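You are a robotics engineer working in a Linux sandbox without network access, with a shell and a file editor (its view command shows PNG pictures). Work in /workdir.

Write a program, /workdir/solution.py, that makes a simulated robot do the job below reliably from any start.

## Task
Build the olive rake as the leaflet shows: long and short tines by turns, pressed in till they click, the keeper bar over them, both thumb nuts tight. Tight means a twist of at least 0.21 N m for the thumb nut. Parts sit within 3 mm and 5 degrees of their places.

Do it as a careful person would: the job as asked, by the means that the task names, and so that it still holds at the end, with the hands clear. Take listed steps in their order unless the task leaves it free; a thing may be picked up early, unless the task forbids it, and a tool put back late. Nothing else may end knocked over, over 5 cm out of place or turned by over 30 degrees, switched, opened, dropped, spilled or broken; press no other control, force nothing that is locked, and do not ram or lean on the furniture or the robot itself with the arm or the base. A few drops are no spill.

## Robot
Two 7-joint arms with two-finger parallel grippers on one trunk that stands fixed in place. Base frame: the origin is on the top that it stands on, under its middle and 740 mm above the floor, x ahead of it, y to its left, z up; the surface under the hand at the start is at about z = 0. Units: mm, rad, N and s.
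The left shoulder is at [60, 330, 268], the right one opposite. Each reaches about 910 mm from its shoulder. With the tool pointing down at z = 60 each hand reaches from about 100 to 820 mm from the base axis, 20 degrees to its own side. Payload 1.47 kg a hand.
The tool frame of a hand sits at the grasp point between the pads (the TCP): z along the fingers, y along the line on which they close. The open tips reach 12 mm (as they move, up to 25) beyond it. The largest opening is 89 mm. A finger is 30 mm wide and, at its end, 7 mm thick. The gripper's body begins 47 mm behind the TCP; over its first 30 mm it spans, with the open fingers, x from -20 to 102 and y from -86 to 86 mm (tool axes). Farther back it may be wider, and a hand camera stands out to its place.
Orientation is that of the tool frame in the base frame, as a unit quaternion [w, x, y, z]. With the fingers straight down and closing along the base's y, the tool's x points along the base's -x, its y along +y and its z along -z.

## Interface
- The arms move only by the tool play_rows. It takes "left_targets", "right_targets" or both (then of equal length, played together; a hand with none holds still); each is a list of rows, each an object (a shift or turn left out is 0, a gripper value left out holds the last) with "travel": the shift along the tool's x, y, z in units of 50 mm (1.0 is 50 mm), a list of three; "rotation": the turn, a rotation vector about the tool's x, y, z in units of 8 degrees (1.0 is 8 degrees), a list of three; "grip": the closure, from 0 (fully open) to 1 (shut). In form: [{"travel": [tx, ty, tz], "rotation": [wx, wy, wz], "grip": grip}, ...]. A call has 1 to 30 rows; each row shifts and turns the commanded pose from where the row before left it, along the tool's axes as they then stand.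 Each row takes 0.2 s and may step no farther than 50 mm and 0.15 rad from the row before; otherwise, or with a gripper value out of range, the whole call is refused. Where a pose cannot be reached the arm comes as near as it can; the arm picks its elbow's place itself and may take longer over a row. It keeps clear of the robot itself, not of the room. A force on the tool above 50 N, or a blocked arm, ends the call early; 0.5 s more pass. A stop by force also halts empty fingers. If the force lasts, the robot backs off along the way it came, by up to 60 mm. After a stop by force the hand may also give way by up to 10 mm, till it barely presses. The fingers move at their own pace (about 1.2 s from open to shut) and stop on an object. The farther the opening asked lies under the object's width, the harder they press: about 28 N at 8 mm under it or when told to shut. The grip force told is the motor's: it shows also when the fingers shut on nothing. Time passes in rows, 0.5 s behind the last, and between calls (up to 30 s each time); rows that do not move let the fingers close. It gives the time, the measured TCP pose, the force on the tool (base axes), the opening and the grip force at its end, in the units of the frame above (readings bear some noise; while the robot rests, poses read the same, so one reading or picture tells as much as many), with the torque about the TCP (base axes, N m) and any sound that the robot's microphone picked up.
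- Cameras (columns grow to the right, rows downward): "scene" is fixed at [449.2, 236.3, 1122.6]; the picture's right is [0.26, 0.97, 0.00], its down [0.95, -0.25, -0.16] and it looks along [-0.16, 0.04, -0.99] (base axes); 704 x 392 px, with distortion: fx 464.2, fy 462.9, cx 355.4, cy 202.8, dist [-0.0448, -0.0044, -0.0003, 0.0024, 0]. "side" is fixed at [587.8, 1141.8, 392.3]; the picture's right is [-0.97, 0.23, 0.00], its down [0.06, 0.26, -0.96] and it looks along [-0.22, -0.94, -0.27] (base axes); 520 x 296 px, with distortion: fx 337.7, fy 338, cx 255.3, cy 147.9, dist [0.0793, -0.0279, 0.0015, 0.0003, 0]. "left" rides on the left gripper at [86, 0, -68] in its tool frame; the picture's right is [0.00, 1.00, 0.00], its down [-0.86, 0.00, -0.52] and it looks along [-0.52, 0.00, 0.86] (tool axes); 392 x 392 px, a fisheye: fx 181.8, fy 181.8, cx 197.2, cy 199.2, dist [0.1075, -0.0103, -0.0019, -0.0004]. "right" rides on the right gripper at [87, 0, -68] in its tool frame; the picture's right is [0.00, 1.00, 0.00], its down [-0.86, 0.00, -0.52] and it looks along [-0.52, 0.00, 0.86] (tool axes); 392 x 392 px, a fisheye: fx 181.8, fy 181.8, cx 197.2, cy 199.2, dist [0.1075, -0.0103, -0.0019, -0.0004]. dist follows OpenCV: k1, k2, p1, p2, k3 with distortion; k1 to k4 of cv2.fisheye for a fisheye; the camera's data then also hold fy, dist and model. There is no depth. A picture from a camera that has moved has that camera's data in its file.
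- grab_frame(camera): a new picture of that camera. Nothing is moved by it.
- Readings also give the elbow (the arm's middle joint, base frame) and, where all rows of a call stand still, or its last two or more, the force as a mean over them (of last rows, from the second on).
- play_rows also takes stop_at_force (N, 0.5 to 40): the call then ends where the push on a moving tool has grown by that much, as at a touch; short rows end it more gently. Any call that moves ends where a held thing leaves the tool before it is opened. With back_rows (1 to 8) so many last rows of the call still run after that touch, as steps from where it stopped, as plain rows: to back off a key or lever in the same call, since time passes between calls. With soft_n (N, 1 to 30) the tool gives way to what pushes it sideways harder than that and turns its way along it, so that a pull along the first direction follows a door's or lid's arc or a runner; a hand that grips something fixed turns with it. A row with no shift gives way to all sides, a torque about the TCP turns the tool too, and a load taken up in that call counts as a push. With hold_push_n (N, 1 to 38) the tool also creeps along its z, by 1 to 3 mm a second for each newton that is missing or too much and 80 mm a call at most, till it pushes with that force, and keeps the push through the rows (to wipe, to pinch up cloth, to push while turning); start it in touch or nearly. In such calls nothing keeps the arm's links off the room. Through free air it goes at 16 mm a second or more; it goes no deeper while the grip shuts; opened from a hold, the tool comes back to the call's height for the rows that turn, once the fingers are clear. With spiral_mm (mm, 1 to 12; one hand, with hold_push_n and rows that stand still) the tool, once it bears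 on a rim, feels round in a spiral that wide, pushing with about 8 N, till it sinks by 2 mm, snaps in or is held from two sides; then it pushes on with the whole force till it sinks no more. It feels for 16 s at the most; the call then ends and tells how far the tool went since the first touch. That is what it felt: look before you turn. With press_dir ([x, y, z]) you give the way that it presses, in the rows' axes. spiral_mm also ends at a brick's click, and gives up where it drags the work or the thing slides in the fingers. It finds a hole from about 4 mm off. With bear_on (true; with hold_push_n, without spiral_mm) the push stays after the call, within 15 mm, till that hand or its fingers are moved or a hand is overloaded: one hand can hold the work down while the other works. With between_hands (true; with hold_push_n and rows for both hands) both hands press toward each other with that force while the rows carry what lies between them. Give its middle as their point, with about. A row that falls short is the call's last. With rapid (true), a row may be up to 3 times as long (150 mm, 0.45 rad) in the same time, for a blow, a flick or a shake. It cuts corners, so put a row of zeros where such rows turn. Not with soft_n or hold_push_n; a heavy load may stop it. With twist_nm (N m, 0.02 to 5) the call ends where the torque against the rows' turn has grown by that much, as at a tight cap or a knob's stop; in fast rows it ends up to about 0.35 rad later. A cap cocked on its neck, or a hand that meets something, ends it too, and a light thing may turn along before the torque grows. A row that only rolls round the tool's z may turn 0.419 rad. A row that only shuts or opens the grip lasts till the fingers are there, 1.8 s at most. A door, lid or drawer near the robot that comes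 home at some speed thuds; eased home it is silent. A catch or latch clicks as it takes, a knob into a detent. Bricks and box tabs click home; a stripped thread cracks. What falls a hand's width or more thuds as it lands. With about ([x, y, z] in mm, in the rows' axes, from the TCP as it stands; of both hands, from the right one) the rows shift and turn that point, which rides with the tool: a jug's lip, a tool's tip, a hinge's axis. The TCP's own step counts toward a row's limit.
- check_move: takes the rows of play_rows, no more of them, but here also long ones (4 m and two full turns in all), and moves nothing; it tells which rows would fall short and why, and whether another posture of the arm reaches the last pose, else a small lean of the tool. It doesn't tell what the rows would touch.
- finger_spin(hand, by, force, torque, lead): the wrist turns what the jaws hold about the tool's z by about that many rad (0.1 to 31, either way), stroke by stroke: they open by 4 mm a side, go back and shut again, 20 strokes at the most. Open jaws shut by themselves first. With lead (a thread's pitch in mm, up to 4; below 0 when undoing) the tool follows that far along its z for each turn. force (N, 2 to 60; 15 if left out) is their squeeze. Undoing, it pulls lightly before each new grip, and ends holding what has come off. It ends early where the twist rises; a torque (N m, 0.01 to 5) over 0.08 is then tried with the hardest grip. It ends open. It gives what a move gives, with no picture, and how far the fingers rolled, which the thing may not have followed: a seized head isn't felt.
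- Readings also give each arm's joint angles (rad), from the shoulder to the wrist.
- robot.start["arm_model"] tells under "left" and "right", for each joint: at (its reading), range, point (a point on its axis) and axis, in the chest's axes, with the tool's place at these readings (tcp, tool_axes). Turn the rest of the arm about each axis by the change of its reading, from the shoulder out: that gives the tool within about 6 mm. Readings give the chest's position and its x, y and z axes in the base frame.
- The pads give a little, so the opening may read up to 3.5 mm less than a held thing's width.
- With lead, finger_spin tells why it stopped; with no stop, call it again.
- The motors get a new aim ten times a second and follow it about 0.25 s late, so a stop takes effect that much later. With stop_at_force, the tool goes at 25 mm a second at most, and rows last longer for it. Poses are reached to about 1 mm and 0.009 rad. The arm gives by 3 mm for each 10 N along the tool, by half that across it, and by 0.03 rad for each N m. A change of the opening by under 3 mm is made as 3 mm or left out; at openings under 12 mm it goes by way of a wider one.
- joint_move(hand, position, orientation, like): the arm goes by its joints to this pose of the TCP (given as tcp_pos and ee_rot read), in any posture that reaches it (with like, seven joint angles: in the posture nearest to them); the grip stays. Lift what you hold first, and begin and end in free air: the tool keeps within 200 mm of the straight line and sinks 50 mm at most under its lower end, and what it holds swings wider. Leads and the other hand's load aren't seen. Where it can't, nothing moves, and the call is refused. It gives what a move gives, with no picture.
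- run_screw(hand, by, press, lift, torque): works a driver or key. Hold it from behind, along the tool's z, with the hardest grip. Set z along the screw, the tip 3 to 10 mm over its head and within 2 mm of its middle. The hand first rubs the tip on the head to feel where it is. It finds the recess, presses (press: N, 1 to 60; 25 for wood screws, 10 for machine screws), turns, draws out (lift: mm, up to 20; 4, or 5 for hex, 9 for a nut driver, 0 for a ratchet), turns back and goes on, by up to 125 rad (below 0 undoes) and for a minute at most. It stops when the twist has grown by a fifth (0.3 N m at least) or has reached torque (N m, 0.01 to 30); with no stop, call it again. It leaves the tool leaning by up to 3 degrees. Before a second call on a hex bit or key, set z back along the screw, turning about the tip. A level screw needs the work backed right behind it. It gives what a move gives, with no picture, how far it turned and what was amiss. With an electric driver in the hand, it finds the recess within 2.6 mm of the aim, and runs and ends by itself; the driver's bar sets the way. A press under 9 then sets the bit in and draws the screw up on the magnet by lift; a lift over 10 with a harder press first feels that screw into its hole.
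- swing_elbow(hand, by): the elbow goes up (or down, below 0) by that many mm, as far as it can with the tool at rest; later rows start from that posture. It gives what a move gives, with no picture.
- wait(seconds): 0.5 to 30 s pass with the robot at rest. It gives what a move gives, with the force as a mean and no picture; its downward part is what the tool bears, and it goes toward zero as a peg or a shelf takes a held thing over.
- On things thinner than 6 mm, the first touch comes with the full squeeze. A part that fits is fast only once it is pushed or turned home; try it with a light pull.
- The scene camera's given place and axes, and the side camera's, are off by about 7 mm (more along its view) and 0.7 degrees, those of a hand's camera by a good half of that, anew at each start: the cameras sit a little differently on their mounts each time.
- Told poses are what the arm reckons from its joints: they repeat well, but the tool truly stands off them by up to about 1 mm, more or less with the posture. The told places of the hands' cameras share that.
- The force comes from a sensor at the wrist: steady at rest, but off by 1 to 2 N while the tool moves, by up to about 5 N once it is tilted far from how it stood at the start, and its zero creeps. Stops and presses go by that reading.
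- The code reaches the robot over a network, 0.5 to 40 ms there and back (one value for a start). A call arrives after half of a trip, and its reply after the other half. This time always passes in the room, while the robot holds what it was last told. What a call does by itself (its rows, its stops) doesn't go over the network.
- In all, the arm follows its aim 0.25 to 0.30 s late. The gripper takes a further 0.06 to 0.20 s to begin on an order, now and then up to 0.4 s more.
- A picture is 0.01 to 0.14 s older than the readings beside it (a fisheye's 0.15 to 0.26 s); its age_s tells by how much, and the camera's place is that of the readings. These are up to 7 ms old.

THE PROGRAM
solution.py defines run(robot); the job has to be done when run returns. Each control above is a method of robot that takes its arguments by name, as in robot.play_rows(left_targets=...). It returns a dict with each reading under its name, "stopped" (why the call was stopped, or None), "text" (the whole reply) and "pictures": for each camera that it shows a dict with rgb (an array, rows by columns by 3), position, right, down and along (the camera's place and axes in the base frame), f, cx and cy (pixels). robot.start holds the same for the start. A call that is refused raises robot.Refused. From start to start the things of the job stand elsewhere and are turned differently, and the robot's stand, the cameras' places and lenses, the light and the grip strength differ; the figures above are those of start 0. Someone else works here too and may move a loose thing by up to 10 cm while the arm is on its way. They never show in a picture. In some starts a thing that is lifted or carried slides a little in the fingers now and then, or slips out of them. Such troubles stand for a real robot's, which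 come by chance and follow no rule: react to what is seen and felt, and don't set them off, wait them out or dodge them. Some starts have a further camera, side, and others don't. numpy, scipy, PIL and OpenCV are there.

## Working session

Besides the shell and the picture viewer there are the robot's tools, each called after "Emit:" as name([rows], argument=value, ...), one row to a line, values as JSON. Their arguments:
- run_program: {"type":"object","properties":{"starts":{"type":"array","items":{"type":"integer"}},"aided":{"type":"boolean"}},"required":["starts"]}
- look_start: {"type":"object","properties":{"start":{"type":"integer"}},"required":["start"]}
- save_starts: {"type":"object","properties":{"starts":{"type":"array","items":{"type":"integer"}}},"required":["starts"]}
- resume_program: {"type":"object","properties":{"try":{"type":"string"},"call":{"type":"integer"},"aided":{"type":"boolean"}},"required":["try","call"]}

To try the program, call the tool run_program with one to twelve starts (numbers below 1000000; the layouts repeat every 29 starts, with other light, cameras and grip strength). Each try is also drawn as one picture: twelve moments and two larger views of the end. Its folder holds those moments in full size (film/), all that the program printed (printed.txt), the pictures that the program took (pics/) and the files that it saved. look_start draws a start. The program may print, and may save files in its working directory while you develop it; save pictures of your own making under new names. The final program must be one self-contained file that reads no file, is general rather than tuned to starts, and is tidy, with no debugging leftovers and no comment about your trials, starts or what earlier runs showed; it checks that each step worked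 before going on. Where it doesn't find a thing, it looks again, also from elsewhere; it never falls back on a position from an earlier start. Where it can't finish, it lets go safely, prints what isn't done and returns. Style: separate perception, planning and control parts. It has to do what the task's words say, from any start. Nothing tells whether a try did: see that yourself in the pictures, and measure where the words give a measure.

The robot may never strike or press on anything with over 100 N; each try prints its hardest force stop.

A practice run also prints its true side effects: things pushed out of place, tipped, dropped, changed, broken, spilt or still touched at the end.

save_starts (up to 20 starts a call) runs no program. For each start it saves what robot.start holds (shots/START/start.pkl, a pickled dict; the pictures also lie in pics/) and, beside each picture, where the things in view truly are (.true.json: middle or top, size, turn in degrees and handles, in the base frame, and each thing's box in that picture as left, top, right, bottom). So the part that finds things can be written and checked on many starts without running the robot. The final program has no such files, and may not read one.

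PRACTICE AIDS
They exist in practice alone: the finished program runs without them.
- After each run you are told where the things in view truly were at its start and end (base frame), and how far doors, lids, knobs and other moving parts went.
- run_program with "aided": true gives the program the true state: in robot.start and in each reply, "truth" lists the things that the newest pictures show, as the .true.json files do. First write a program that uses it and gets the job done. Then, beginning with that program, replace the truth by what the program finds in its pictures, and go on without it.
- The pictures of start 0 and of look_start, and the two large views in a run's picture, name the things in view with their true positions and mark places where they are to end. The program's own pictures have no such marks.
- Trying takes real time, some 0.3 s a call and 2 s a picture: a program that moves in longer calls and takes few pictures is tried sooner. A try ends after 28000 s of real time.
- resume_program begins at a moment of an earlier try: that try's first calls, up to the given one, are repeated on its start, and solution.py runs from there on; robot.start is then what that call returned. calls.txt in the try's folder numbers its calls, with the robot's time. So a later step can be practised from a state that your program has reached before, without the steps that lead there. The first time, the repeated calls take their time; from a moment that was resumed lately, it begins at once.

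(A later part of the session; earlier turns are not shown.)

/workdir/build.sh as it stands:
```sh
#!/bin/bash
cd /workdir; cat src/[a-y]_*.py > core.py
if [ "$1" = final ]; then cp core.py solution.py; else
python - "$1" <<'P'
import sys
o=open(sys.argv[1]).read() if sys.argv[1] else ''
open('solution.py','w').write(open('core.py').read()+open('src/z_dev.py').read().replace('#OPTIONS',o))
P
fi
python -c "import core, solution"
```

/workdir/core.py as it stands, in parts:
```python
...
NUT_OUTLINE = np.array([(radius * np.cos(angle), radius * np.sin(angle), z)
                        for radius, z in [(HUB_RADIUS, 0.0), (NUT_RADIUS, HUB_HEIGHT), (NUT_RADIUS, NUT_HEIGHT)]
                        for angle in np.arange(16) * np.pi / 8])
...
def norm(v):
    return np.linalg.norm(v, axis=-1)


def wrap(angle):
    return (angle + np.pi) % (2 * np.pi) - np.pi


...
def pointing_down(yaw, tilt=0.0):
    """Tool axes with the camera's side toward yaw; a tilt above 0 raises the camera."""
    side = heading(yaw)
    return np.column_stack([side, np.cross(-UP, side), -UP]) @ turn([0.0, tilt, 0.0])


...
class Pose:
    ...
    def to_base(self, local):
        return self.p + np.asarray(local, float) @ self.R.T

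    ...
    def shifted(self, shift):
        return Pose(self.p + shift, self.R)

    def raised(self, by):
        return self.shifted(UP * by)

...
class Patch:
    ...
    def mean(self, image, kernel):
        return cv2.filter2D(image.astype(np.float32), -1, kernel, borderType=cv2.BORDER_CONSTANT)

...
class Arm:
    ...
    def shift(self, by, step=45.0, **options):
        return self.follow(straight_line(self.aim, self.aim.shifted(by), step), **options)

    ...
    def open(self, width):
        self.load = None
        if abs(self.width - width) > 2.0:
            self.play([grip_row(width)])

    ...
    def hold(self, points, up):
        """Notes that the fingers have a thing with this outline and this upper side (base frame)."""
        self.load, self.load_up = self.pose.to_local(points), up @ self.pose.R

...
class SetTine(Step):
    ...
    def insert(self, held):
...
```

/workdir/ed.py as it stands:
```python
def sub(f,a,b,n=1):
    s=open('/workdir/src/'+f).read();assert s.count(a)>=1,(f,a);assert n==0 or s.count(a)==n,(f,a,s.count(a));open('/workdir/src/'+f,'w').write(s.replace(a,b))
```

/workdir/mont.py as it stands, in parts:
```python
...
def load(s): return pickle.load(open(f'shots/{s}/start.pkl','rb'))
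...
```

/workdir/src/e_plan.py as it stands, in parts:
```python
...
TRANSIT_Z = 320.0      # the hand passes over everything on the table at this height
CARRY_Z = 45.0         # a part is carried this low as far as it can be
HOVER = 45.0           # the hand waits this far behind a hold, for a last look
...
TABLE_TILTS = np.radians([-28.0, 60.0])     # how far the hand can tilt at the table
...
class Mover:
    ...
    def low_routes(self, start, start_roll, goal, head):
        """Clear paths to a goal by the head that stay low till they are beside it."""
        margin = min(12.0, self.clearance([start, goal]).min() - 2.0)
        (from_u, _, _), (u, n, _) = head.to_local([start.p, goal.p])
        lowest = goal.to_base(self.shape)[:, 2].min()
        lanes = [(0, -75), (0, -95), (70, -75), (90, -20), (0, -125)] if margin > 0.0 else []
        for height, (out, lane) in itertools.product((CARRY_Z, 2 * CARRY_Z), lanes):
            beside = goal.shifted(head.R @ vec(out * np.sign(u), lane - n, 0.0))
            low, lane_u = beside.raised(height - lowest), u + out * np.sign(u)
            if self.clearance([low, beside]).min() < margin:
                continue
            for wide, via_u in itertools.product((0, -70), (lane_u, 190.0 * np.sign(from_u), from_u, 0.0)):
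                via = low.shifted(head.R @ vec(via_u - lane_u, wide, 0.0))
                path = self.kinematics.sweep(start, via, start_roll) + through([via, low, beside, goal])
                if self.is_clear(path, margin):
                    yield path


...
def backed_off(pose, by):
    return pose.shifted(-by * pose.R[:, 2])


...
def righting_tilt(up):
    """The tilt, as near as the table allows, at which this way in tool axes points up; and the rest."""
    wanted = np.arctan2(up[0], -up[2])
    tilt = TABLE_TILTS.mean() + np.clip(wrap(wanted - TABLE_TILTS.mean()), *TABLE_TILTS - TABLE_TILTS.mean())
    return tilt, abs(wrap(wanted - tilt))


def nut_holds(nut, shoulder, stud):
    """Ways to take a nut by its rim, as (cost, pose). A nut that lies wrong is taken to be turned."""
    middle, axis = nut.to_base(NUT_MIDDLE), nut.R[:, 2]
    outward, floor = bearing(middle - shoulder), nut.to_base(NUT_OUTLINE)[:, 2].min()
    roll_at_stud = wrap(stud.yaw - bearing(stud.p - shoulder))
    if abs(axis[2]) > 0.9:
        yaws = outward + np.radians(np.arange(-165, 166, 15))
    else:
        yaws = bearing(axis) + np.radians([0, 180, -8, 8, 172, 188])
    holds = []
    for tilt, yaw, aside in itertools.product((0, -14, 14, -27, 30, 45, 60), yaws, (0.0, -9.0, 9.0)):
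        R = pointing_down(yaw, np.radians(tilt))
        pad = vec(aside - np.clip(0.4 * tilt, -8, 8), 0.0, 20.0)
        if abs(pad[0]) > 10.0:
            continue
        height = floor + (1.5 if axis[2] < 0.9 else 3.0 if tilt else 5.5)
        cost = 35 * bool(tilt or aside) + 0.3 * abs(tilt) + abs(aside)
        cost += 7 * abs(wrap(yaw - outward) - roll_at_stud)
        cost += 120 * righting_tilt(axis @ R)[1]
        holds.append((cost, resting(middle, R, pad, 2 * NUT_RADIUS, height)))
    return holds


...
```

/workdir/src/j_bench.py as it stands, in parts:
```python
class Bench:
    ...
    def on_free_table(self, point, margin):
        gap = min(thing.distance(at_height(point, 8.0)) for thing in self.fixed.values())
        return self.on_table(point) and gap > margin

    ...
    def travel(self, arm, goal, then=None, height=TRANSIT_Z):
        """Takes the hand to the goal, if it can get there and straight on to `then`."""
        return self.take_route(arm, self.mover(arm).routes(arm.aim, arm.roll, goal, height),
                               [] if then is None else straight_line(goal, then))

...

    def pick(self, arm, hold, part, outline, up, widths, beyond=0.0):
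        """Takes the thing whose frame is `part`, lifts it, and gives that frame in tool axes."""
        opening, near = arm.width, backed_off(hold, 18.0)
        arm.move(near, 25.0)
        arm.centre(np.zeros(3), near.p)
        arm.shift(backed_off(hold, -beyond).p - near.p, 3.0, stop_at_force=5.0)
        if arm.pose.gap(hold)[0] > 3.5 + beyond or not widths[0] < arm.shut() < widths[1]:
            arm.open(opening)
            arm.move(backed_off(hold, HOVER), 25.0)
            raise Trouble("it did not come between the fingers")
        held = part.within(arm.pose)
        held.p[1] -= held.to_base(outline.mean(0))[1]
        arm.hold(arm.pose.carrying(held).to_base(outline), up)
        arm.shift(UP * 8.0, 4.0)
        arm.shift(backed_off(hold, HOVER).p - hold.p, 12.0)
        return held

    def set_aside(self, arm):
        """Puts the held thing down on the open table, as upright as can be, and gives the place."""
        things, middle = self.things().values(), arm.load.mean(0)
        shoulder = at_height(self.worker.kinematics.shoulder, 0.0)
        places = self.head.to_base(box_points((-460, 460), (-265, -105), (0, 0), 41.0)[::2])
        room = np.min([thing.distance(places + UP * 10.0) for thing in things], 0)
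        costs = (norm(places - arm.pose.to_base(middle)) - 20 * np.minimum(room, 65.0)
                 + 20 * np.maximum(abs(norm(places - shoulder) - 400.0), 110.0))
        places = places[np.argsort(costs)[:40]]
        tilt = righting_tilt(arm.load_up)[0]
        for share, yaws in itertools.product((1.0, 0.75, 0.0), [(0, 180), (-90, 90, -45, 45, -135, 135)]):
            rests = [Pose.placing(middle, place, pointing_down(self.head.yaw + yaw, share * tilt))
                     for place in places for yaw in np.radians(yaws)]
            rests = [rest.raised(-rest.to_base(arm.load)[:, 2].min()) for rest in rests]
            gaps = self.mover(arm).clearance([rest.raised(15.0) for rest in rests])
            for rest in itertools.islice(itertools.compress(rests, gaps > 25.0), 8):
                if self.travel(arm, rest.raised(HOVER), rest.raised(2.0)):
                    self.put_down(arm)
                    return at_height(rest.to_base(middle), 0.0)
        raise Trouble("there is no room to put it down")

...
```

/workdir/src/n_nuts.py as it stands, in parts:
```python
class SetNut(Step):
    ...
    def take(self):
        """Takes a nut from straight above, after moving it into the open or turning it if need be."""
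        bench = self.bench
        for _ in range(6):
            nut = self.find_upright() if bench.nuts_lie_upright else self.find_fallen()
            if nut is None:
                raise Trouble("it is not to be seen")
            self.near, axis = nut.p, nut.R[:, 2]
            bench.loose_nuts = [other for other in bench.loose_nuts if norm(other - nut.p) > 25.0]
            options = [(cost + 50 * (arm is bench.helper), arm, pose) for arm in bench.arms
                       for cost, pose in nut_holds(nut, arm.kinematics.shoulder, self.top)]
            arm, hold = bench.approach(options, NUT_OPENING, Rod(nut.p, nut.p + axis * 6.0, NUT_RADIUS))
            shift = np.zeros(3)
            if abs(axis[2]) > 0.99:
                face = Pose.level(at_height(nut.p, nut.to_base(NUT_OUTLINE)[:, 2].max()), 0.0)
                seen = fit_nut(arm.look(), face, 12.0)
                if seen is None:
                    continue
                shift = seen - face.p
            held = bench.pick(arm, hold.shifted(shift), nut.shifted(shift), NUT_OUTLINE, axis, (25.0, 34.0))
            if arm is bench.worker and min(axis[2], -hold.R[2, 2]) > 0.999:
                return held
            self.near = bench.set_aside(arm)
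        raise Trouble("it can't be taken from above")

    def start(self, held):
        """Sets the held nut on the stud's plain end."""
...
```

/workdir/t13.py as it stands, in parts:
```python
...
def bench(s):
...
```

```bash
cd /workdir; cat src/b_view.py src/c_find.py
```

```text
# ======================================================================================
# Perception
# ======================================================================================

class View:
    """A picture with its camera's model. `mount` corrects the camera's told place and axes."""

    def __init__(self, picture, mount=np.zeros(6)):
        self.picture = picture
        self.rgb = picture["rgb"]
        told = np.array([picture["right"], picture["down"], picture["along"]], float)
        self.position = np.array(picture["position"]) + mount[:3] @ told
        self.axes = turn(mount[3:]) @ told
        self.focal = vec(picture["f"], picture.get("fy", picture["f"]))
        self.centre = vec(picture["cx"], picture["cy"])
        self.dist = list(picture.get("dist", [])) + [0.0] * 5
        self.fisheye = picture.get("model") == "fisheye"
        self.usable = np.full(self.rgb.shape[:2], 0 if self.fisheye else 255, np.uint8)
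        if self.fisheye:
            middle = tuple(int(c) for c in self.centre)
            cv2.circle(self.usable, middle, int(1.17 * self.focal[0]), 255, -1)

    def project(self, points):
        x, y, z = np.moveaxis((points - self.position) @ self.axes.T, -1, 0)
        k = self.dist
        if self.fisheye:
            radius = np.hypot(x, y) + 1e-9
            angle = np.minimum(np.arctan2(radius, z), 1.6)
            scale = angle * np.polyval([k[3], k[2], k[1], k[0], 1.0], angle ** 2) / radius
            flat = x * scale, y * scale
        else:
            depth = np.maximum(z, 0.6 * np.hypot(x, y) + 1e-9)
            a, b = x / depth, y / depth
            r2 = a * a + b * b
            scale = np.polyval([k[4], k[1], k[0], 1.0], r2)
            flat = (a * scale + 2 * k[2] * a * b + k[3] * (r2 + 2 * a * a),
                    b * scale + 2 * k[3] * a * b + k[2] * (r2 + 2 * b * b))
        return np.stack(flat, -1) * self.focal + self.centre

    def sample(self, image, points):
        """The image's values at rows of points in space, and which of these the view shows."""
        pixels = self.project(points).astype(np.float32).reshape(-1, points.shape[-2], 2)
        values = cv2.remap(image, pixels, None, cv2.INTER_LINEAR)
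        seen = cv2.remap(self.usable, pixels, None, cv2.INTER_NEAREST) > 0
        return values.reshape(points.shape[:-1]), seen.reshape(points.shape[:-1])

    def shows(self, point):
        col, row = np.round(self.project(point)).astype(int)
        rows, cols = self.usable.shape
        return 0 <= row < rows and 0 <= col < cols and self.usable[row, col] > 0

    def hide(self, points):
        """Leaves out the part of the picture that the hull of these points covers."""
        sights = points - self.position
        ahead = points[sights @ self.axes[2] > 0.3 * norm(sights)]
        if len(ahead):
            pixels = np.clip(self.project(ahead), -2000, 3000).astype(np.int32)
            cv2.fillConvexPoly(self.usable, cv2.convexHull(pixels), 0)

    def typical(self, image, percent):
        """The value under which so many percent of the picture's usable part lie."""
        return np.percentile(image[self.usable > 0] if self.usable.any() else image, percent)


class Patch:
    """A view laid out on the x-y plane of a frame: columns run along x, rows along y."""

    def __init__(self, view, frame, half_x, half_y, step):
        self.frame, self.step = frame, step
        self.xs = step * np.arange(-int(half_x / step), int(half_x / step) + 1)
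        self.ys = step * np.arange(-int(half_y / step), int(half_y / step) + 1)
        x, y = np.meshgrid(self.xs, self.ys)
        self.pixels = view.project(frame.to_base(np.stack([x, y, 0 * x], -1))).astype(np.float32)
        self.rgb = np.maximum(cv2.remap(view.rgb.astype(np.float32), self.pixels, None,
                                        cv2.INTER_CUBIC), 0.0)
        self.seen = cv2.remap(view.usable, self.pixels, None, cv2.INTER_NEAREST) > 0

    def smooth(self, image, sigma):
        return cv2.GaussianBlur(image.astype(np.float32), (0, 0), sigma / self.step)

    def sample(self, image, x, y):
        """The image's values at places in the frame, for arrays of one shape."""
        x, y = np.broadcast_arrays(x, y)
        cols = ((x - self.xs[0]) / self.step).astype(np.float32).reshape(-1, x.shape[-1])
        rows = ((y - self.ys[0]) / self.step).astype(np.float32).reshape(-1, x.shape[-1])
        image = image.astype(np.float32)
        parts = [cv2.remap(image, cols[i:i + 30000], rows[i:i + 30000], cv2.INTER_LINEAR)
                 for i in range(0, len(cols), 30000)]
        return np.concatenate(parts).reshape(x.shape)

    def kernel(self, reach, shape):
        """An averaging kernel over the places (x, y) for which shape(x, y) holds."""
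        count = int(reach / self.step) + 1
        span = self.step * np.arange(-count, count + 1)
        weights = shape(*np.meshgrid(span, span)).astype(np.float32)
        return weights / weights.sum()

    def mean(self, image, kernel):
        return cv2.filter2D(image.astype(np.float32), -1, kernel, borderType=cv2.BORDER_CONSTANT)

    def ring_mean(self, image, inner, outer):
        return self.mean(image, self.kernel(
            outer, lambda x, y: (np.hypot(x, y) >= inner) & (np.hypot(x, y) <= outer)))

    def point(self, row, col):
        return self.frame.to_base([self.xs[col], self.ys[row], 0.0])


def ramp(value, low, high):
    return np.clip((value - low) / (high - low), 0.0, 1.0)


def greenness(rgb):
    red, green, blue = np.moveaxis(rgb, -1, 0)
    return ramp((green - np.maximum(red, blue)) / (green + 15.0), 0.04, 0.16)


def best_strip(patch, evidence, length, width, rim, yaws):
    """The strip with most evidence on it and least around it: its frame and that lead."""
    best = (None, -np.inf)
    for yaw in yaws:
        def inside(x, y, margin=0.0):
            along = x * np.cos(yaw) + y * np.sin(yaw)
            across = y * np.cos(yaw) - x * np.sin(yaw)
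            return (abs(along) <= length / 2 + margin) & (abs(across) <= width / 2 + margin)
        reach = length / 2 + width + rim
        kernel = (patch.kernel(reach, inside)
                  - patch.kernel(reach, lambda x, y: inside(x, y, rim) & ~inside(x, y, rim / 3)))
        score = patch.mean(evidence, kernel)
        row, col = np.unravel_index(np.argmax(score), score.shape)
        if score[row, col] > best[1]:
            best = (Pose.level(patch.point(row, col), patch.frame.yaw + yaw), score[row, col])
    return best


def find_head(views):
    """The head's rough frame (x along it, y away from the robot), or None."""
    found = []
    for view in views:
        patch = Patch(view, Pose.level([350.0, 0.0, SOCKET_Z], 0.0), 500, 700, 5.0)
        green = greenness(patch.smooth(patch.rgb, 3.0)) * patch.seen
        found.append(best_strip(patch, green, HEAD_LENGTH, HEAD_WIDTH, 45.0,
                                np.radians(np.arange(0, 180, 2.5))))
    frame, score = max(found, key=lambda item: item[1])
    if score < 0.4:
        return None
    facing_away = frame.R[:, 1] @ frame.p > 0
    return Pose.level(at_height(frame.p, 0.0), frame.yaw + (0.0 if facing_away else np.pi))


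def fit_circle(patch, image, x, y, radius, reach):
    """The middle of the circle near (x, y) across which the image rises most evenly."""
    angles = np.linspace(0, 2 * np.pi, 36, endpoint=False)
    span = np.linspace(-reach, reach, 25)
    xs, ys = np.meshgrid(x + span, y + span)

    def ring(r):
        return patch.sample(image, xs[..., None] + r * np.cos(angles),
                            ys[..., None] + r * np.sin(angles))
    rise = ring(radius + 0.7) - ring(radius - 0.7)
    score = np.tanh(rise / (np.percentile(abs(rise), 75) + 1e-6)).mean(-1)
    weights = np.maximum(score - 0.93 * score.max(), 0.0) + 1e-12
    return np.average(xs, weights=weights), np.average(ys, weights=weights), score.max()


def find_sockets(view, head, slack):
    """The pixels of the head's sockets by their numbers. The frame may be off by `slack`."""
    patch = Patch(view, head.raised(SOCKET_Z), 135 + slack, 25 + 1.5 * slack, 0.5)
    rgb = patch.smooth(patch.rgb, 0.5)
    level = np.log(rgb[..., 1] + 8.0)
    around = patch.ring_mean(greenness(rgb) * patch.seen, 8.0, 10.5)
    dip = patch.ring_mean(level, 8.0, 10.5) - patch.ring_mean(level, 0.0, 5.5)
    hole = ramp(dip, 0.0, 0.8) * ramp(around, 0.6, 0.9)
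    shifts = np.arange(-slack, slack + 0.1, 1.0)
    dx, dy, slope, scale = (grid.ravel() for grid in np.meshgrid(
        shifts, shifts, np.linspace(-1, 1, 15) * slack / 300, np.linspace(0.94, 1.06, 9)))
    xs = dx[:, None] + scale[:, None] * SOCKETS
    ys = dy[:, None] + slope[:, None] * SOCKETS
    scores = patch.sample(hole, xs, ys)
    best = np.argmax(scores.sum(1))
    found = {}
    for number in np.flatnonzero(scores[best] > 0.25):
        x, y, fit = fit_circle(patch, level, xs[best, number], ys[best, number],
                               SOCKET_RADIUS * scale[best], 2.5)
        if fit > 0.55:
            found[number] = view.project(patch.frame.to_base([x, y, 0.0]))
    return found


def fit_head_and_mount(sightings, head):
    """The head's frame and the camera's mount error that explain the sockets seen.

    Each sighting is a picture with its find_sockets result. Also gives the misfit in pixels.
    """
    spread = vec(4.0, 4.0, 6.0, 0.008, 0.008, 0.008)

    def unpack(values):
        return Pose.level(head.p + vec(*values[:2], 0.0), head.yaw + values[2] / 200), values[3:] * spread

    def misfits(values):
        frame, mount = unpack(values)
        return np.concatenate([
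            (View(picture, mount).project(frame.to_base([[SOCKETS[n], 0.0, SOCKET_Z] for n in found]))
             - np.array(list(found.values()))).ravel() for picture, found in sightings])

    fit = least_squares(lambda values: np.r_[misfits(values), 0.6 * values[3:]], np.zeros(9),
                        loss="soft_l1", f_scale=0.7)
    return *unpack(fit.x), float(np.sqrt(np.mean(misfits(fit.x) ** 2)))


def climb(score, spread, rounds=5, count=400):
    """The offsets, searched within about `spread`, at which score(offsets) peaks, and that peak."""
    random = np.random.default_rng(0)
    middle, spread = np.zeros(len(spread)), np.array(spread, float)
    for _ in range(rounds):
        trials = middle + spread * random.uniform(-1, 1, (count, len(spread)))
        best = trials[np.argsort(score(trials))[-count // 25:]]
        middle, spread = best.mean(0), np.maximum(2.5 * best.std(0), 0.25 * spread)
    return middle, float(score(middle[None])[0])


def edge_score(view, image, inner, outer, scale):
    """How plainly the image stands higher at the inner points than at their outer partners."""
    (high, seen_in), (low, seen_out) = view.sample(image, inner), view.sample(image, outer)
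    seen = seen_in & seen_out
    return (np.tanh((high - low) / scale) * seen).sum(-1) / np.maximum(seen.sum(-1), seen.shape[-1] / 3)


def vividness(rgb):
    """High on orange, yellow and brass, lower on wood, about 0 on grey and green."""
    rgb = cv2.GaussianBlur(rgb.astype(np.float32), (0, 0), 0.6)
    return (rgb[..., 0] - rgb[..., 2]) / (rgb[..., 0] + rgb[..., 2] + 25.0)


def darkness(rgb):
    return -np.log(cv2.GaussianBlur(rgb[..., 0].astype(np.float32), (0, 0), 0.6) + 20.0)


def tine_score(view, image, feet, axes, kind, span=(0.0, 1.0), band=1.3):
    """How well the sides of tines with these feet and axes (N x 3) show in a vividness image."""
    start = SHANK + COLLAR + 10.0
    along = start + (kind.length - 4.0 - start) * np.linspace(*span, 12)
    middles = feet[:, None] + along[:, None] * axes[:, None]
    side = np.cross(axes[:, None], middles - view.position)
    side /= norm(side)[..., None]
    radius = kind.radius(along)[:, None]
    return np.minimum(*(edge_score(view, image, middles + sign * (radius - band) * side,
                                   middles + sign * (radius + band) * side, 0.12) for sign in (-1, 1)))


def find_rack(view, head, side):
    """The kind and the feet of the tines that stand in line beyond this end of the head."""
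    image, best = vividness(view.rgb), (0.0, None, None)
    for kind in (LONG, SHORT):
        row = side * RACK_PITCH * np.arange(len(kind.sockets))

        def feet(places):
            u, n = places[:, :1] + row, places[:, 1:] + 0 * row
            return head.to_base(np.stack([u, n, 0 * u + RACK_Z - SHANK], -1))

        def score(places, band=1.3):
            points = feet(places).reshape(-1, 3)
            scores = tine_score(view, image, points, np.tile(UP, (len(points), 1)), kind, band=band)
            return scores.reshape(len(places), -1).mean(1)

        grid = np.array(list(itertools.product(side * np.arange(200, 300, 2.0), np.arange(-40, 31, 2.0))))
        rough = grid[np.argmax(score(grid, 2.5))]
        offsets, fit = climb(lambda trials: score(rough + trials), [2.5, 2.5])
        # Five short tines would also fit in a row of six long ones.
        if fit > 0.4 and fit * len(row) * kind.length > best[0]:
            best = (fit * len(row) * kind.length, kind, list(feet((rough + offsets)[None])[0]))
    return best[1:] if best[0] else None


def find_leaflet_front(view, head):
    """For each strip along the head, how far behind it the view shows the bare table."""
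    patch = Patch(view, Pose(head.to_base([0, 250, 0]), head.R), 450, 195, 5.0)
    wood = max(view.typical(vividness(view.rgb), 85), 0.25)
    taken = patch.ring_mean((vividness(patch.rgb) < 0.6 * wood) | ~patch.seen, 0.0, 12.0) > 0.4
    taken[-4:] = True
    return np.array([250 + patch.ys[np.argmax(taken[:, abs(patch.xs - u) <= 45].any(1))]
                     for u in LEAFLET_STRIPS])


def find_bar(view, around, half_x, half_y):
    """The rough frame of a dark bar that lies on the table, and a score from 0 to 1."""
    patch = Patch(view, around.raised(BAR_HEIGHT), half_x + 200, half_y + 200, 5.0)
    rgb = patch.smooth(patch.rgb, 3.0)
    wood = np.percentile(rgb[..., 0][patch.seen], 60) if patch.seen.any() else 255.0
    grey = 1 - ramp(np.ptp(rgb, axis=-1) / (rgb.max(-1) + 20.0), 0.18, 0.32)
    dark = grey * (1 - ramp(rgb[..., 0] / wood, 0.55, 0.75)) * patch.seen
    frame, score = best_strip(patch, dark, BAR_LENGTH, BAR_WIDTH, 30.0, np.radians(np.arange(0, 180, 2.0)))
    return Pose(at_height(frame.p, 0.0), frame.R), score


def bar_edges(eye, band):
    """Pairs of points inside and outside the bar's outline and holes, in its own frame."""
    def level(outside):
        return 0.0 if outside else BAR_HEIGHT
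    pairs = []
    for sign in (-1, 1):
        y, x = sign * BAR_WIDTH / 2, sign * BAR_LENGTH / 2
        z = level(sign * eye[1] > BAR_WIDTH / 2)
        pairs += [((u, y - sign * band, z), (u, y + sign * band, z)) for u in np.linspace(-162, 162, 19)]
        z = level(sign * eye[0] > BAR_LENGTH / 2)
        pairs += [((x - sign * band, n, z), (x + sign * band, n, z)) for n in np.linspace(-12, 12, 9)]
    return np.array(pairs).transpose(1, 0, 2)


def fit_bar(view, frame, spread):
    """The bar's frame near the given one (spread: three shifts, three turns), and the fit."""
    image = darkness(view.rgb)
    for band, share in ((4.0, 1.0), (1.5, 0.3)):
        inner, outer = bar_edges(frame.to_local(view.position), band)

        def score(trials):
            R = frame.R @ turn(trials[:, 3:])
            origin = frame.to_base(trials[:, :3])[:, None]
            return edge_score(view, image, origin + inner @ R.transpose(0, 2, 1),
                              origin + outer @ R.transpose(0, 2, 1), 0.5)
        offsets, fit = climb(score, share * np.array(spread))
        frame = Pose(frame.to_base(offsets[:3]), frame.R @ turn(offsets[3:]))
    return frame, fit


def fit_nut(view, face, reach):
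    """The middle of the nut's top face near the origin of the frame `face`, or None."""
    patch = Patch(view, face, reach + 25, reach + 25, 0.5)
    rgb = patch.smooth(patch.rgb, 0.5)
    level = np.log(rgb[..., 1] + 15.0)
    yellow = level - np.log(rgb[..., 2] + 15.0)
    mean = patch.ring_mean(level, 6.5, 12.5)
    spread = np.sqrt(np.maximum(patch.ring_mean(level ** 2, 6.5, 12.5) - mean ** 2, 0.0))
    beyond = [patch.ring_mean(image, 6.5, 12.5) - patch.ring_mean(image, 17.0, 22.0) for image in (level, yellow)]
    score = (ramp(mean - patch.ring_mean(level, 0.0, 3.0) - 1.5 * spread, 0.0, 1.5)
             * ramp(np.hypot(beyond[0], 1.5 * beyond[1]), 0.08, 0.3)
             * (patch.ring_mean(yellow, 6.5, 12.5) > 0.2))
    score *= np.hypot(*np.meshgrid(patch.xs, patch.ys)) <= reach
    row, col = np.unravel_index(np.argmax(score), score.shape)
    if score[row, col] < 0.1:
        return None
    x, y, _ = fit_circle(patch, level, patch.xs[col], patch.ys[row], NUT_BORE, 2.0)
    return face.to_base([x, y, 0.0])
```

```bash
cd /workdir; cat src/d_tine.py; cat t28.py; cat t13.py | head -60
```

```text
def part_likeness(view):
    """From 0 on wood and on all that is duller, to 1 on the colours of tines and nuts."""
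    vivid = vividness(view.rgb)
    wood = view.typical(vivid, 75)
    _, green, blue = np.moveaxis(view.rgb.astype(np.float32), -1, 0)
    bright = max(1.25 * view.typical(green, 75), 190.0)
    glare = ramp(green, bright, bright + 20.0) * ramp(green - blue, 30.0, 60.0)
    return np.maximum(ramp(vivid, wood, wood + 0.45 * (1 - wood)), glare).astype(np.float32)


def tine_likeness(view):
    """Like part_likeness, without all that is broader than a tine."""
    disc = cv2.getStructuringElement(cv2.MORPH_ELLIPSE, (13, 13))
    return cv2.morphologyEx(part_likeness(view), cv2.MORPH_TOPHAT, disc)


def find_spots(view, around, half_x, half_y):
    """Spots of a part's colour, laid out on the table, as (place, length, breadth)."""
    patch = Patch(view, around.raised(10.0), half_x, half_y, 2.0)
    likeness = cv2.remap(part_likeness(view), patch.pixels, None, cv2.INTER_LINEAR) * patch.seen
    contours, _ = cv2.findContours((likeness > 0.45).astype(np.uint8), cv2.RETR_EXTERNAL,
                                   cv2.CHAIN_APPROX_SIMPLE)
    boxes = [cv2.minAreaRect(contour) for contour in contours]
    return [(at_height(patch.point(round(row), round(col)), 0.0),
             patch.step * (max(size) + 1), patch.step * (min(size) + 1))
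            for (col, row), size, _ in boxes]


class Hull:
    """The space that has a part's colour from whichever side it is seen."""

    def __init__(self, views, images):
        self.views, self.images = views, images

    def filling(self, points):
        """From 0 in free air to 1 within a part, for rows of points."""
        values, seen = np.swapaxes([view.sample(image, points)
                                    for view, image in zip(self.views, self.images)], 0, 1)
        return (values * seen).sum(0) / np.maximum(seen.sum(0), 2.0) * (points[..., 2] > -2.0)

    def filled_points(self, place, reach, height, step):
        span = np.arange(-reach, reach, step)
        grid = place + np.stack(np.meshgrid(span, span, np.arange(step / 2, height, step)), -1)
        filling = self.filling(grid)
        return grid[filling > max(0.4, 0.75 * filling.max())]

    def best_line(self, place, length):
        """The middle and the direction of the fullest line of this length near the place."""
        points = self.filled_points(place, 170.0, 190.0, 3.0)
        if len(points) < 20:
            return None
        starts, ends = np.random.default_rng(0).choice(points, (2, 2000))
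        axes = ends - starts + (norm(ends - starts) < 10.0)[:, None] * 20.0 * UP
        axes /= norm(axes)[:, None]
        along = np.linspace(-length, length, 81)
        sums = np.cumsum(self.filling(starts[:, None] + along[:, None] * axes[:, None]) ** 2, 1)
        line, first = np.unravel_index(np.argmax(sums[:, 40:] - sums[:, :-40]), (len(axes), 41))
        return starts[line] + along[first + 20] * axes[line], axes[line]


class TineTemplate:
    """A tine's silhouette in one view, to be tried at places near a given one."""

    def __init__(self, view, image, kind, tine, upto=None):
        self.view, self.image = view, image
        sight = tine.to_base(UP * (upto or kind.length) / 2) - view.position
        slope = np.clip(np.tan(np.arccos(abs(sight @ tine.R[:, 2]) / norm(sight))), 0.3, 5.0)
        self.along = np.arange(-6.0 - 10.0 / slope, upto or kind.length + 10.0, 2.5)
        self.across = np.arange(-12.0, 12.1, 1.5)
        sections = np.arange(0.5, kind.length, 1.0)
        ahead = np.maximum(abs(self.along[:, None, None] - sections) - 0.5, 0.0) * slope
        inside = (kind.radius(sections) - np.hypot(ahead, self.across[:, None])).max(-1)
        self.shape = cv2.GaussianBlur(ramp(inside, -1.0, 1.0), (0, 0), 0.7).ravel()

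    def match(self, feet, axes):
        """The correlation, from -1 to 1, for tines with these feet and axes (N x 3 each)."""
        middles = feet[:, None] + self.along[:, None] * axes[:, None]
        side = np.cross(axes[:, None], middles - self.view.position)
        side /= norm(side)[..., None]
        points = middles[:, :, None] + self.across[:, None] * side[:, :, None]
        values, seen = self.view.sample(self.image, points.reshape(len(feet), -1, 3))
        share = seen.mean(1)
        a, b = ((x - (x * seen).mean(1, keepdims=True) / (share[:, None] + 1e-6)) * seen
                for x in (values, self.shape))
        correlation = (a * b).mean(1) / (np.sqrt((a * a).mean(1) * (b * b).mean(1)) + 2e-3)
        return correlation * ramp(share, 0.2, 0.6)


def frame_along(axis, point, along):
    """The frame with this z and a level y that has `point` so far along its z."""
    R = turn(UP * bearing(axis)) @ turn([0.0, np.arctan2(norm(axis[:2]), axis[2]), 0.0])
    return Pose.placing(UP * along, point, R)


def fit_fallen_tine(views, place, kind):
    """The frame (z from foot to tip) of a tine that lies, leans or stands near the place, or None."""
    hull, half = Hull(views, [tine_likeness(view) for view in views]), kind.length / 2
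    line = hull.best_line(place, kind.length)
    best = (0.55, None)
    for sense in (1.0, -1.0) if line else ():
        rough = frame_along(sense * line[1], line[0], half)
        templates = [TineTemplate(view, image, kind, rough) for view, image in zip(views, hull.images)]

        def feet_and_axes(trials):
            axes = turn(trials[:, 3:] @ rough.R.T[:2]) @ rough.R[:, 2]
            return rough.to_base(UP * half + trials[:, :3]) - half * axes, axes

        offsets, fit = climb(lambda trials: np.mean([template.match(*feet_and_axes(trials))
                                                     for template in templates], 0),
                             [4.0, 4.0, 14.0, 0.06, 0.06], rounds=7, count=300)
        if fit > best[0]:
            (foot,), (axis,) = feet_and_axes(offsets[None])
            best = (fit, settled(frame_along(axis, foot, 0.0), kind))
    return best[1]


def settled(tine, kind):
    """The frame of a tine that lies flat on its collar and tip, if this one nearly does."""
    collar = SHANK + COLLAR / 2
    slope = (3.0 - COLLAR_RADIUS) / (kind.length - 3.0 - collar)
    height = COLLAR_RADIUS + slope * (kind.length / 2 - collar)
    middle = at_height(tine.to_base(UP * kind.length / 2), height)
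    flat = frame_along(heading(bearing(tine.R[:, 2])) + UP * slope, middle, kind.length / 2)
    above = (tine.to_base(kind.outline) - flat.to_base(kind.outline))[:, 2]
    return flat if above.max() < 4.0 else tine.raised(max(0.0, -tine.to_base(kind.outline)[:, 2].min()))


def fit_held_tine(view, pose, held, kind):
    """The frame, in tool axes, of a hanging tine that may have swung about the pads; and the fit."""
    pads = vec(held.p[0], 0.0, 12.0)
    swings = turn(np.outer(np.radians(np.arange(-25.0, 25.0, 0.1)), [0, 1, 0]))
    feet, axes = pads + swings @ (held.p - pads), swings @ held.R
    template = TineTemplate(view, vividness(view.rgb), kind, pose.carrying(held), 60.0)
    fits = template.match(pose.to_base(feet), axes[:, :, 2] @ pose.R.T)
    best = np.argmax(fits)
    return Pose(feet[best], axes[best]), fits[best]


class NutPicture:
    """A nut near a place as one view shows it, to be compared with nuts that lie in various ways."""

    def __init__(self, view, likeness, place):
        self.frame = frame_along(view.position - place, place, 0.0)
        patch = Patch(view, self.frame, 30.0, 30.0, 1.0)
        brass = cv2.remap(likeness, patch.pixels, None, cv2.INTER_LINEAR)
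        places = np.stack(np.meshgrid(patch.xs, patch.ys), -1)
        middle = np.zeros(2)
        for _ in range(3):
            inside = (brass > 0.5) & (norm(places - middle) < 21.0) & patch.seen
            middle = np.average(places, (0, 1), inside + 1e-9)
        self.clear = inside.sum() > 250 and patch.seen[norm(places - middle) < 18.0].mean() > 0.9
        self.middle = self.frame.to_base([*middle, 0.0])
        level = np.log(patch.rgb[..., 1] + 15.0)
        dark = ramp(patch.ring_mean(level, 5.0, 7.0) - level, 0.15, 0.7) * (norm(places - middle) < 13.0)
        self.brass, self.dark, self.places = brass[patch.seen], dark[patch.seen], places[patch.seen] - middle

    def match(self, axes):
        """How well the outline and the bore of nuts with these axes match, up to about 1."""
        (x, y), axes = self.places.T, axes @ self.frame.R
        lean, facing = norm(axes[:, :2])[:, None] + 1e-6, abs(axes[:, 2:]) + 0.02
        along = (x * axes[:, :1] + y * axes[:, 1:2]) / lean + lean * (NUT_MIDDLE[2] - 0.5)
        across = (y * axes[:, :1] - x * axes[:, 1:2]) / lean
        shape = 0.0
        for radius, low, high in [(HUB_RADIUS, 0.0, HUB_HEIGHT), (NUT_RADIUS, HUB_HEIGHT, NUT_HEIGHT)]:
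            beyond = abs(along - lean * (low + high) / 2) - lean * (high - low) / 2
            rim = facing * np.sqrt(np.maximum(radius ** 2 - across ** 2, 0.0))
            shape = np.maximum(shape, ramp(np.minimum(rim - beyond, radius - abs(across)), -1.0, 1.0))
        mouth = lean * NUT_HEIGHT * (axes[:, 2:] > 0.0)
        bore = ramp(NUT_BORE - np.hypot((along - mouth) / facing, across), -1.0, 1.0)
        return 0.85 * correlation(shape, self.brass) + 0.15 * correlation(bore, self.dark)


def correlation(templates, values):
    templates, values = templates - templates.mean(1, keepdims=True), values - values.mean()
    return templates @ values / (norm(templates) * norm(values) + 1.0)


def fit_fallen_nut(views, place, tilts):
    """The frame (z from hub to face) of a nut that lies near the place at one of the tilts, or None."""
    images = [part_likeness(view) for view in views]
    points = Hull(views, images).filled_points(place, 40.0, 50.0, 2.0)
    if len(points) < 200:
        return None
    pictures = [NutPicture(view, image, np.median(points, 0)) for view, image in zip(views, images)]
    pictures = [picture for picture in pictures if picture.clear]
    if len(pictures) < 2:
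        return None
    across = np.vstack([picture.frame.R.T[:2] for picture in pictures])
    middles = np.repeat([picture.middle for picture in pictures], 2, 0)
    middle = np.linalg.lstsq(across, (across * middles).sum(1), rcond=None)[0]
    axes = np.array([np.sin(tilt) * heading(yaw) + np.cos(tilt) * UP
                     for tilt in np.radians(tilts) for yaw in np.radians(np.arange(0, 360, 8))])
    fits = np.mean([picture.match(axes) for picture in pictures], 0)
    nut = frame_along(axes[np.argmax(fits)], middle, NUT_MIDDLE[2])
    lowest = nut.to_base(NUT_OUTLINE)[:, 2].min()
    floor = min((0.0, PLATE_Z, RACK_Z), key=lambda floor: abs(floor + 2.0 - lowest))
    return nut.raised(floor - lowest) if fits.max() > 0.65 else None
from t13 import *
import sys
def full(s,stage):
    j=bench(s)
    j.fixed.update(leaflet_room(j.head,np.array([430,400,150,150,150,150,150,150,430,430.])))
    for kind in (LONG,SHORT):
        for f in j.racks[kind]: j.forget_tine(f)
        for u in kind.sockets: j.note_tine(j.head.to_base([u,0,100]),kind)
    return j
def can(j,holds,width,least):
    out=''
    for arm,c in((j.worker,'w'),(j.helper,'h')):
        j.busy=arm;o=j.other(arm)
        if arm is j.helper: setpose(o,o.kinematics.join(at_height(o.kinematics.shoulder+320*heading(np.radians(45)*np.sign(o.kinematics.shoulder[1])),400),np.zeros(3),0))
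        else: setpose(o,o.kinematics.pose_at(STOWED),STOWED)
        own=holds(arm)
        if not own: continue
        m=j.mover(arm,width)
        g=np.minimum(*(m.clearance([backed_off(p,by) for _,p in own]) for by in(0,HOVER)))
        if (g>least).any(): return c
    return '#'
if __name__=='__main__':
  rng=np.random.default_rng(0)
  for s in map(int,sys.argv[2:]):
    j=full(s,0);print(s,j.head.to_local(j.worker.kinematics.shoulder).round());top=Pose.level(j.head.to_base([152,0,160]),j.head.yaw)
    for n in (120,65,30,-48,-62,-110,-160,-210,-260,-310,-360):
        row=''
        for u in range(-400,441,40):
            p=j.head.to_base([u,n,0])
            z=12 if abs(u)<140 and abs(n)<40 else 0
            if min(t.distance(p+UP*(z+14)) for k,t in j.fixed.items() if 'neck' not in k)<13.9 or min(j.fixed[h+' flange'].distance(p+UP*5) for h in HANDS)<14: row+=' ';continue
            ax=UP if sys.argv[1]=='up' else heading(rng.uniform(0,7))
            nut=frame_along(ax,p+UP*(z+(10.5 if ax is UP else 15)),10.5)
            row+=can(j,lambda arm:nut_holds(nut,arm.kinematics.shoulder,top),NUT_OPENING,3.0)
        print('%5d'%n,row,flush=True)
# offline: low routes for tines, and holds + low routes for bar and nuts on all layouts
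from t2 import *
from m3 import truth
from core import *
def setpose(arm,P,q=None):
    r=arm.readings;r[arm.hand+'_tcp_pos']=P.p;r[arm.hand+'_ee_rot']=np.roll(Rotation.from_matrix(P.R).as_quat(),1)
    r[arm.hand+'_joint angles']=arm.kinematics.solve([P])[0][0] if q is None else q;arm.aim=P
def bench(s):
    j=job(s);del j.fixed['racks'];j.busy=j.worker
    setpose(j.helper,j.helper.kinematics.pose_at(STOWED),STOWED)
    for kind,u0,side in((LONG,235,-1),(SHORT,242,1)):
        us=side*(u0+34*np.arange(len(kind.sockets)))
        j.fixed[kind.name+" rack"]=Box(j.head,(us.min()-30,us.max()+30),(-32,12),(0,30))
        j.racks[kind]=[j.head.to_base([u,-10,12]) for u in us]
        for f in j.racks[kind]: j.note_tine(f,kind)
    return j
if __name__=='__main__':
  for s in (0,1,2,4):
    j=bench(s);arm=j.worker;out=[];arm.readings[arm.hand+'_width']=6.3
    for kind in (LONG,SHORT):
        for n,foot in enumerate(j.racks[kind]):
            u=j.head.to_local(foot)[0];so=sorted(kind.sockets,reverse=u<0)[n];j.forget_tine(foot)
            R=pointing_down(j.head.yaw+(np.pi if u>0 else 0));held=Pose(UP*kind.grip,turn([np.pi,0,0]))
            setpose(arm,Pose(foot+UP*(kind.grip+33),R));arm.load=held.to_base(kind.outline)
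            goal=Pose.placing(held.p,j.head.to_base([so,-45,max(142,290-kind.grip)]),R)
            t=time.time();r=next(j.mover(arm).low_routes(arm.aim,arm.roll,goal,j.head),None)
            out.append((len(r) if r else None,round(time.time()-t,1)));j.note_tine(j.head.to_base([so,0,100]),kind)
    print(s,out)
```

```bash
cd /workdir; ls shots/0/pics; python - <<'P'
import json
d=json.load(open('shots/0/pics/000_scene.true.json'))
for t in (d if isinstance(d,list) else d.get('things',d)): print(str(t)[:260])
P
ls runs | tail -5; cat lv.py; cat lg.py
```

```text
000_left.json
000_left.png
000_left.true.json
000_right.json
000_right.png
000_right.true.json
000_scene.json
000_scene.png
000_scene.true.json
000_side.json
000_side.png
000_side.true.json
{'name': 'keeper bar', 'centre': [462.0, 499.0, 6.0], 'size': [340.0, 32.0, 12.0], 'yaw': -111.0, 'tilt': 0, 'foot_top_z': [0.0, 12.0], 'box': [386, 241, 528, 269]}
{'name': 'long tine', 'centre': [661.0, 477.0, 89.0], 'size': [14.0, 14.0, 153.0], 'yaw': -135.0, 'tilt': 0, 'foot_top_z': [12.0, 165.0], 'box': [472, 337, 494, 350]}
{'name': 'long tine', 'centre': [637.0, 453.0, 89.0], 'size': [14.0, 14.0, 153.0], 'yaw': -135.0, 'tilt': 0, 'foot_top_z': [12.0, 165.0], 'box': [459, 330, 479, 342]}
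{'name': 'long tine', 'centre': [613.0, 429.0, 89.0], 'size': [14.0, 14.0, 153.0], 'yaw': -135.0, 'tilt': 0, 'foot_top_z': [12.0, 165.0], 'box': [446, 323, 465, 333]}
{'name': 'long tine', 'centre': [589.0, 405.0, 89.0], 'size': [14.0, 14.0, 153.0], 'yaw': -135.0, 'tilt': 0, 'foot_top_z': [12.0, 165.0], 'box': [434, 315, 450, 325]}
{'name': 'long tine', 'centre': [565.0, 381.0, 89.0], 'size': [14.0, 14.0, 153.0], 'yaw': -135.0, 'tilt': 0, 'foot_top_z': [12.0, 165.0], 'box': [421, 308, 435, 317]}
{'name': 'long tine', 'centre': [541.0, 357.0, 89.0], 'size': [14.0, 14.0, 153.0], 'yaw': -135.0, 'tilt': 0, 'foot_top_z': [12.0, 165.0], 'box': [408, 300, 421, 308]}
{'name': 'short tine', 'centre': [204.0, 20.0, 69.0], 'size': [14.0, 14.0, 113.0], 'yaw': -135.0, 'tilt': 0, 'foot_top_z': [12.0, 125.0], 'box': [226, 195, 240, 205]}
{'name': 'short tine', 'centre': [180.0, -4.0, 69.0], 'size': [14.0, 14.0, 113.0], 'yaw': -135.0, 'tilt': 0, 'foot_top_z': [12.0, 125.0], 'box': [213, 187, 228, 198]}
{'name': 'short tine', 'centre': [156.0, -28.0, 69.0], 'size': [14.0, 14.0, 113.0], 'yaw': -135.0, 'tilt': 0, 'foot_top_z': [12.0, 125.0], 'box': [201, 180, 216, 192]}
{'name': 'short tine', 'centre': [132.0, -52.0, 69.0], 'size': [14.0, 14.0, 113.0], 'yaw': -135.0, 'tilt': 0, 'foot_top_z': [12.0, 125.0], 'box': [188, 172, 205, 185]}
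{'name': 'short tine', 'centre': [107.0, -76.0, 69.0], 'size': [14.0, 14.0, 113.0], 'yaw': -135.0, 'tilt': 0, 'foot_top_z': [12.0, 125.0], 'box': [176, 165, 193, 178]}
{'name': 'thumb nut', 'centre': [179.0, 355.0, 8.0], 'size': [30.0, 30.0, 16.0], 'yaw': 128.0, 'tilt': 0, 'foot_top_z': [0.0, 16.0], 'box': [362, 154, 375, 166]}
{'name': 'thumb nut', 'centre': [115.0, 111.0, 8.0], 'size': [30.0, 30.0, 16.0], 'yaw': -156.0, 'tilt': 0, 'foot_top_z': [0.0, 16.0], 'box': [260, 154, 273, 167]}
{'name': 'leaflet', 'centre': [547.0, 100.0, 133.0], 'size': [420.0, 193.0, 265.0], 'yaw': -132.0, 'tilt': 0, 'foot_top_z': [0.0, 265.0], 'box': [205, 257, 404, 414]}
{'name': 'rake head', 'centre': [382.0, 184.0, 88.0], 'size': [340.0, 32.0, 144.0], 'yaw': -135.0, 'tilt': 0, 'foot_top_z': [16.0, 160.0], 'box': [249, 211, 391, 301]}
024_start6
025_start10
025_start2
025_start21
025_start7
from lg import *
import sys
# lv.py run from to : list calls
def show(d,a,b,skip=('check_move','grab_frame')):
    H=C.Pose.level(*d['head']);h=job_at(d,1).worker.hand
    for i in range(a,min(b,len(d['log']))):
        e=d['log'][i]
        for n in d.get('notes',[]):
            if n[0]==i:
                r=n[2];print('   >',n[1],r if isinstance(r,str) or r is None else (H.to_local(r[0]).round(1),(r[1][:,2]@H.R).round(2),*np.round(r[2:],2)) if isinstance(r,tuple) else H.to_local(r).round(1))
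        if e['call'] in skip or e['stack'][1]=='look': continue
        hh=h if any(k.startswith(h) for k in e['kw']) or not any(k.endswith('targets') for k in e['kw']) else [x for x in('left','right') if x!=h][0]
        st=[s for s in e['stack'] if s not in('play','follow','shift','go','carry_out','run','attempt','<genexpr>','take_route','travel','reach','call')][:2]
        print(i+1,'/'.join(st),*list(e['kw'].values())[:2],'' if hh==h else 'HELPER',*(H.to_local(e[hh+'_tcp_pos']).round(1) if hh+'_tcp_pos' in e else ''),'w',e.get(hh+'_width'),'S' if e.get('stopped') else '','' if 'heard' not in e.get('text','') else 'HEARD')
if __name__=='__main__': show(L(sys.argv[1]),int(sys.argv[2]),int(sys.argv[3]),() if len(sys.argv)>4 else ('check_move','grab_frame'))
import pickle,glob,numpy as np,core as C,cv2
np.set_printoptions(precision=2,suppress=True,linewidth=170)
def L(name):
    d=pickle.load(open(sorted(glob.glob(f'/workdir/runs/*{name}/log.pkl'))[-1],'rb'));return d
def job_at(d,i):
    "a Job with the readings as they stood after call i"
    class R: start=dict(d['start']);Refused=Exception
    j=C.Bench(R)
    for e in d['log'][:i]: j.arms[0].readings.update({k:v for k,v in e.items() if k.startswith(('left','right'))})
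    for a in j.arms: a.aim=a.pose;a.mount=d['mount'][a.hand]
    j.head=C.Pose.level(*d['head']);j.worker,j.helper=sorted(j.arms,key=lambda a:j.head.to_local(a.kinematics.shoulder)[1])
    j.fixed.update(C.surroundings(j.head));return j
```

```bash
cd /workdir; cp -r src keep/src_025; cat > /tmp/e1.py <<'P'
from ed import *
sub('src/e_plan.py','''    wanted = np.arctan2(up[0], -up[2])
    tilt = TABLE_TILTS.mean() + np.clip(wrap(wanted - TABLE_TILTS.mean()), *TABLE_TILTS - TABLE_TILTS.mean())
    return tilt, abs(wrap(wanted - tilt))
''','''    wanted, middle = np.arctan2(up[0], -up[2]) * (abs(up[1]) < 0.9), TABLE_TILTS.mean()
    tilt = middle + np.clip(wrap(wanted - middle), *TABLE_TILTS - middle)
    return tilt, np.arccos(np.clip(pointing_down(0.0, tilt)[2] @ up, -1.0, 1.0))
''')
sub('src/e_plan.py','[0, 180, -8, 8, 172, 188])','[0, 180, -8, 8, 172, 188, 90, -90])')
sub('src/e_plan.py','"""Ways to take a nut by its rim, as (cost, pose). A nut that lies wrong is taken to be turned."""','"""Ways to take a nut, as (cost, pose). A nut that lies wrong is taken so as to be turned."""')
sub('src/e_plan.py','''        for height, (out, lane) in itertools.product((CARRY_Z, 2 * CARRY_Z), lanes):
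''','''        heights = [CARRY_Z, 2 * CARRY_Z]
        if start.to_base(self.shape)[:, 2].min() < CARRY_Z - 10.0:
            heights.insert(0, CARRY_Z / 2)
        for height, (out, lane) in itertools.product(heights, lanes):
''')
sub('src/j_bench.py','''    def pick(self, arm, hold, part, outline, up, widths, beyond=0.0):''','''    def pick(self, arm, hold, part, outline, up, widths, beyond=0.0, lift=HOVER):''')
sub('src/j_bench.py','''        arm.shift(backed_off(hold, HOVER).p - hold.p, 12.0)
        return held''','''        arm.shift(backed_off(hold, lift).p - hold.p, 12.0)
        return held''')
sub('src/j_bench.py','''                if self.travel(arm, rest.raised(HOVER), rest.raised(2.0)):
''','''                if any(self.travel(arm, rest.raised(HOVER), rest.raised(2.0), z) for z in (90.0, TRANSIT_Z)):
''')
sub('src/n_nuts.py','''            held = bench.pick(arm, hold.shifted(shift), nut.shifted(shift), NUT_OUTLINE, axis, (25.0, 34.0))
            if arm is bench.worker and min(axis[2], -hold.R[2, 2]) > 0.999:
                return held
            self.near = bench.set_aside(arm)
''','''            hold, nut = hold.shifted(shift), nut.shifted(shift)
            square = min(axis[2], -hold.R[2, 2]) > 0.999 and norm((hold.p - nut.p)[:2]) < 2.0
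            seen_well = bench.nuts_lie_upright or bench.on_free_table(nut.p, 35.0)
            if arm is bench.worker and square and seen_well:
                return bench.pick(arm, hold, nut, NUT_OUTLINE, axis, (25.0, 34.0), lift=15.0)
            bench.pick(arm, hold, nut, NUT_OUTLINE, axis, (12.0, 34.0))
            self.near = bench.set_aside(arm)
''')
P
python /tmp/e1.py; ./build.sh; time python t28.py edge 0
```

```text
0 [ 124. -331.  268.]
  120 wwwww#ww#h#w#w#hwwwwww
   65 wwwwww#########wwwwwww
   30 w#####  ## ##  h##w##w
  -48 ###w##         #w####h
  -62 #w###ww##whh##ww###w#h
 -110 wwwwwwwwwwwwwwwwww#   
 -160 wwwwwwwwwwwwwwwwwww   
 -210 wwwwwwwwwwwwwwwwwwwhw#
 -260 wwwwwwwwwwwwh #wwwhwww
 -310 wwwwwwwwwww#   hwwwwww
 -360 wwwwwwwwwww#   hwwwwwwTraceback (most recent call last):
  File "/tmp/e1.py", line 2, in <module>
    sub('src/e_plan.py','''    wanted = np.arctan2(up[0], -up[2])
    ~~~^^^^^^^^^^^^^^^^^^^^^^^^^^^^^^^^^^^^^^^^^^^^^^^^^^^^^^^^^^
        tilt = TABLE_TILTS.mean() + np.clip(wrap(wanted - TABLE_TILTS.mean()), *TABLE_TILTS - TABLE_TILTS.mean())
        ^^^^^^^^^^^^^^^^^^^^^^^^^^^^^^^^^^^^^^^^^^^^^^^^^^^^^^^^^^^^^^^^^^^^^^^^^^^^^^^^^^^^^^^^^^^^^^^^^^^^^^^^^
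    ...<3 lines>...
        return tilt, np.arccos(np.clip(pointing_down(0.0, tilt)[2] @ up, -1.0, 1.0))
        ^^^^^^^^^^^^^^^^^^^^^^^^^^^^^^^^^^^^^^^^^^^^^^^^^^^^^^^^^^^^^^^^^^^^^^^^^^^^
    ''')
    ^^^^
  File "/workdir/ed.py", line 2, in sub
    s=open('/workdir/src/'+f).read();assert s.count(a)>=1,(f,a);assert n==0 or s.count(a)==n,(f,a,s.count(a));open('/workdir/src/'+f,'w').write(s.replace(a,b))
      ~~~~^^^^^^^^^^^^^^^^^^^
FileNotFoundError: [Errno 2] No such file or directory: '/workdir/src/src/e_plan.py'

real	1m13.256s
user	1m8.468s
sys	0m1.213s
```

```bash
cd /workdir; sed -i "s#'src/#'#" /tmp/e1.py; PYTHONPATH=. python /tmp/e1.py; ./build.sh; time python t28.py edge 0
```

```text
0 [ 124. -331.  268.]
  120 wwwwwwww#h#whwwwwwwwww
   65 wwwwwww########wwwwwww
   30 w###w#  ## ##  hw#w#ww
  -48 #www#w         hww###w
  -62 wwwwwwwwwwhh##wwww#www
 -110 wwwwwwwwwwwwwwwwwww   
 -160 wwwwwwwwwwwwwwwwwww   
 -210 wwwwwwwwwwwwwwwwwwwhw#
 -260 wwwwwwwwwwwwh hwwwwwww
 -310 wwwwwwwwwww#   hwwwwww
 -360 wwwwwwwwwww#   hwwwwww
real	1m28.419s
user	1m24.114s
sys	0m1.249s
```

```bash
cd /workdir; echo "DROPS = {'tine': (0.2, 0.2, 7.5), 'bar': (0.3, 0.2, 7.5), 'nut': (0.7, 0.25, 7.5)}" > x_real.py; ./build.sh x_real.py; cp -r src keep/src_026
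```

```text
(no output)
```

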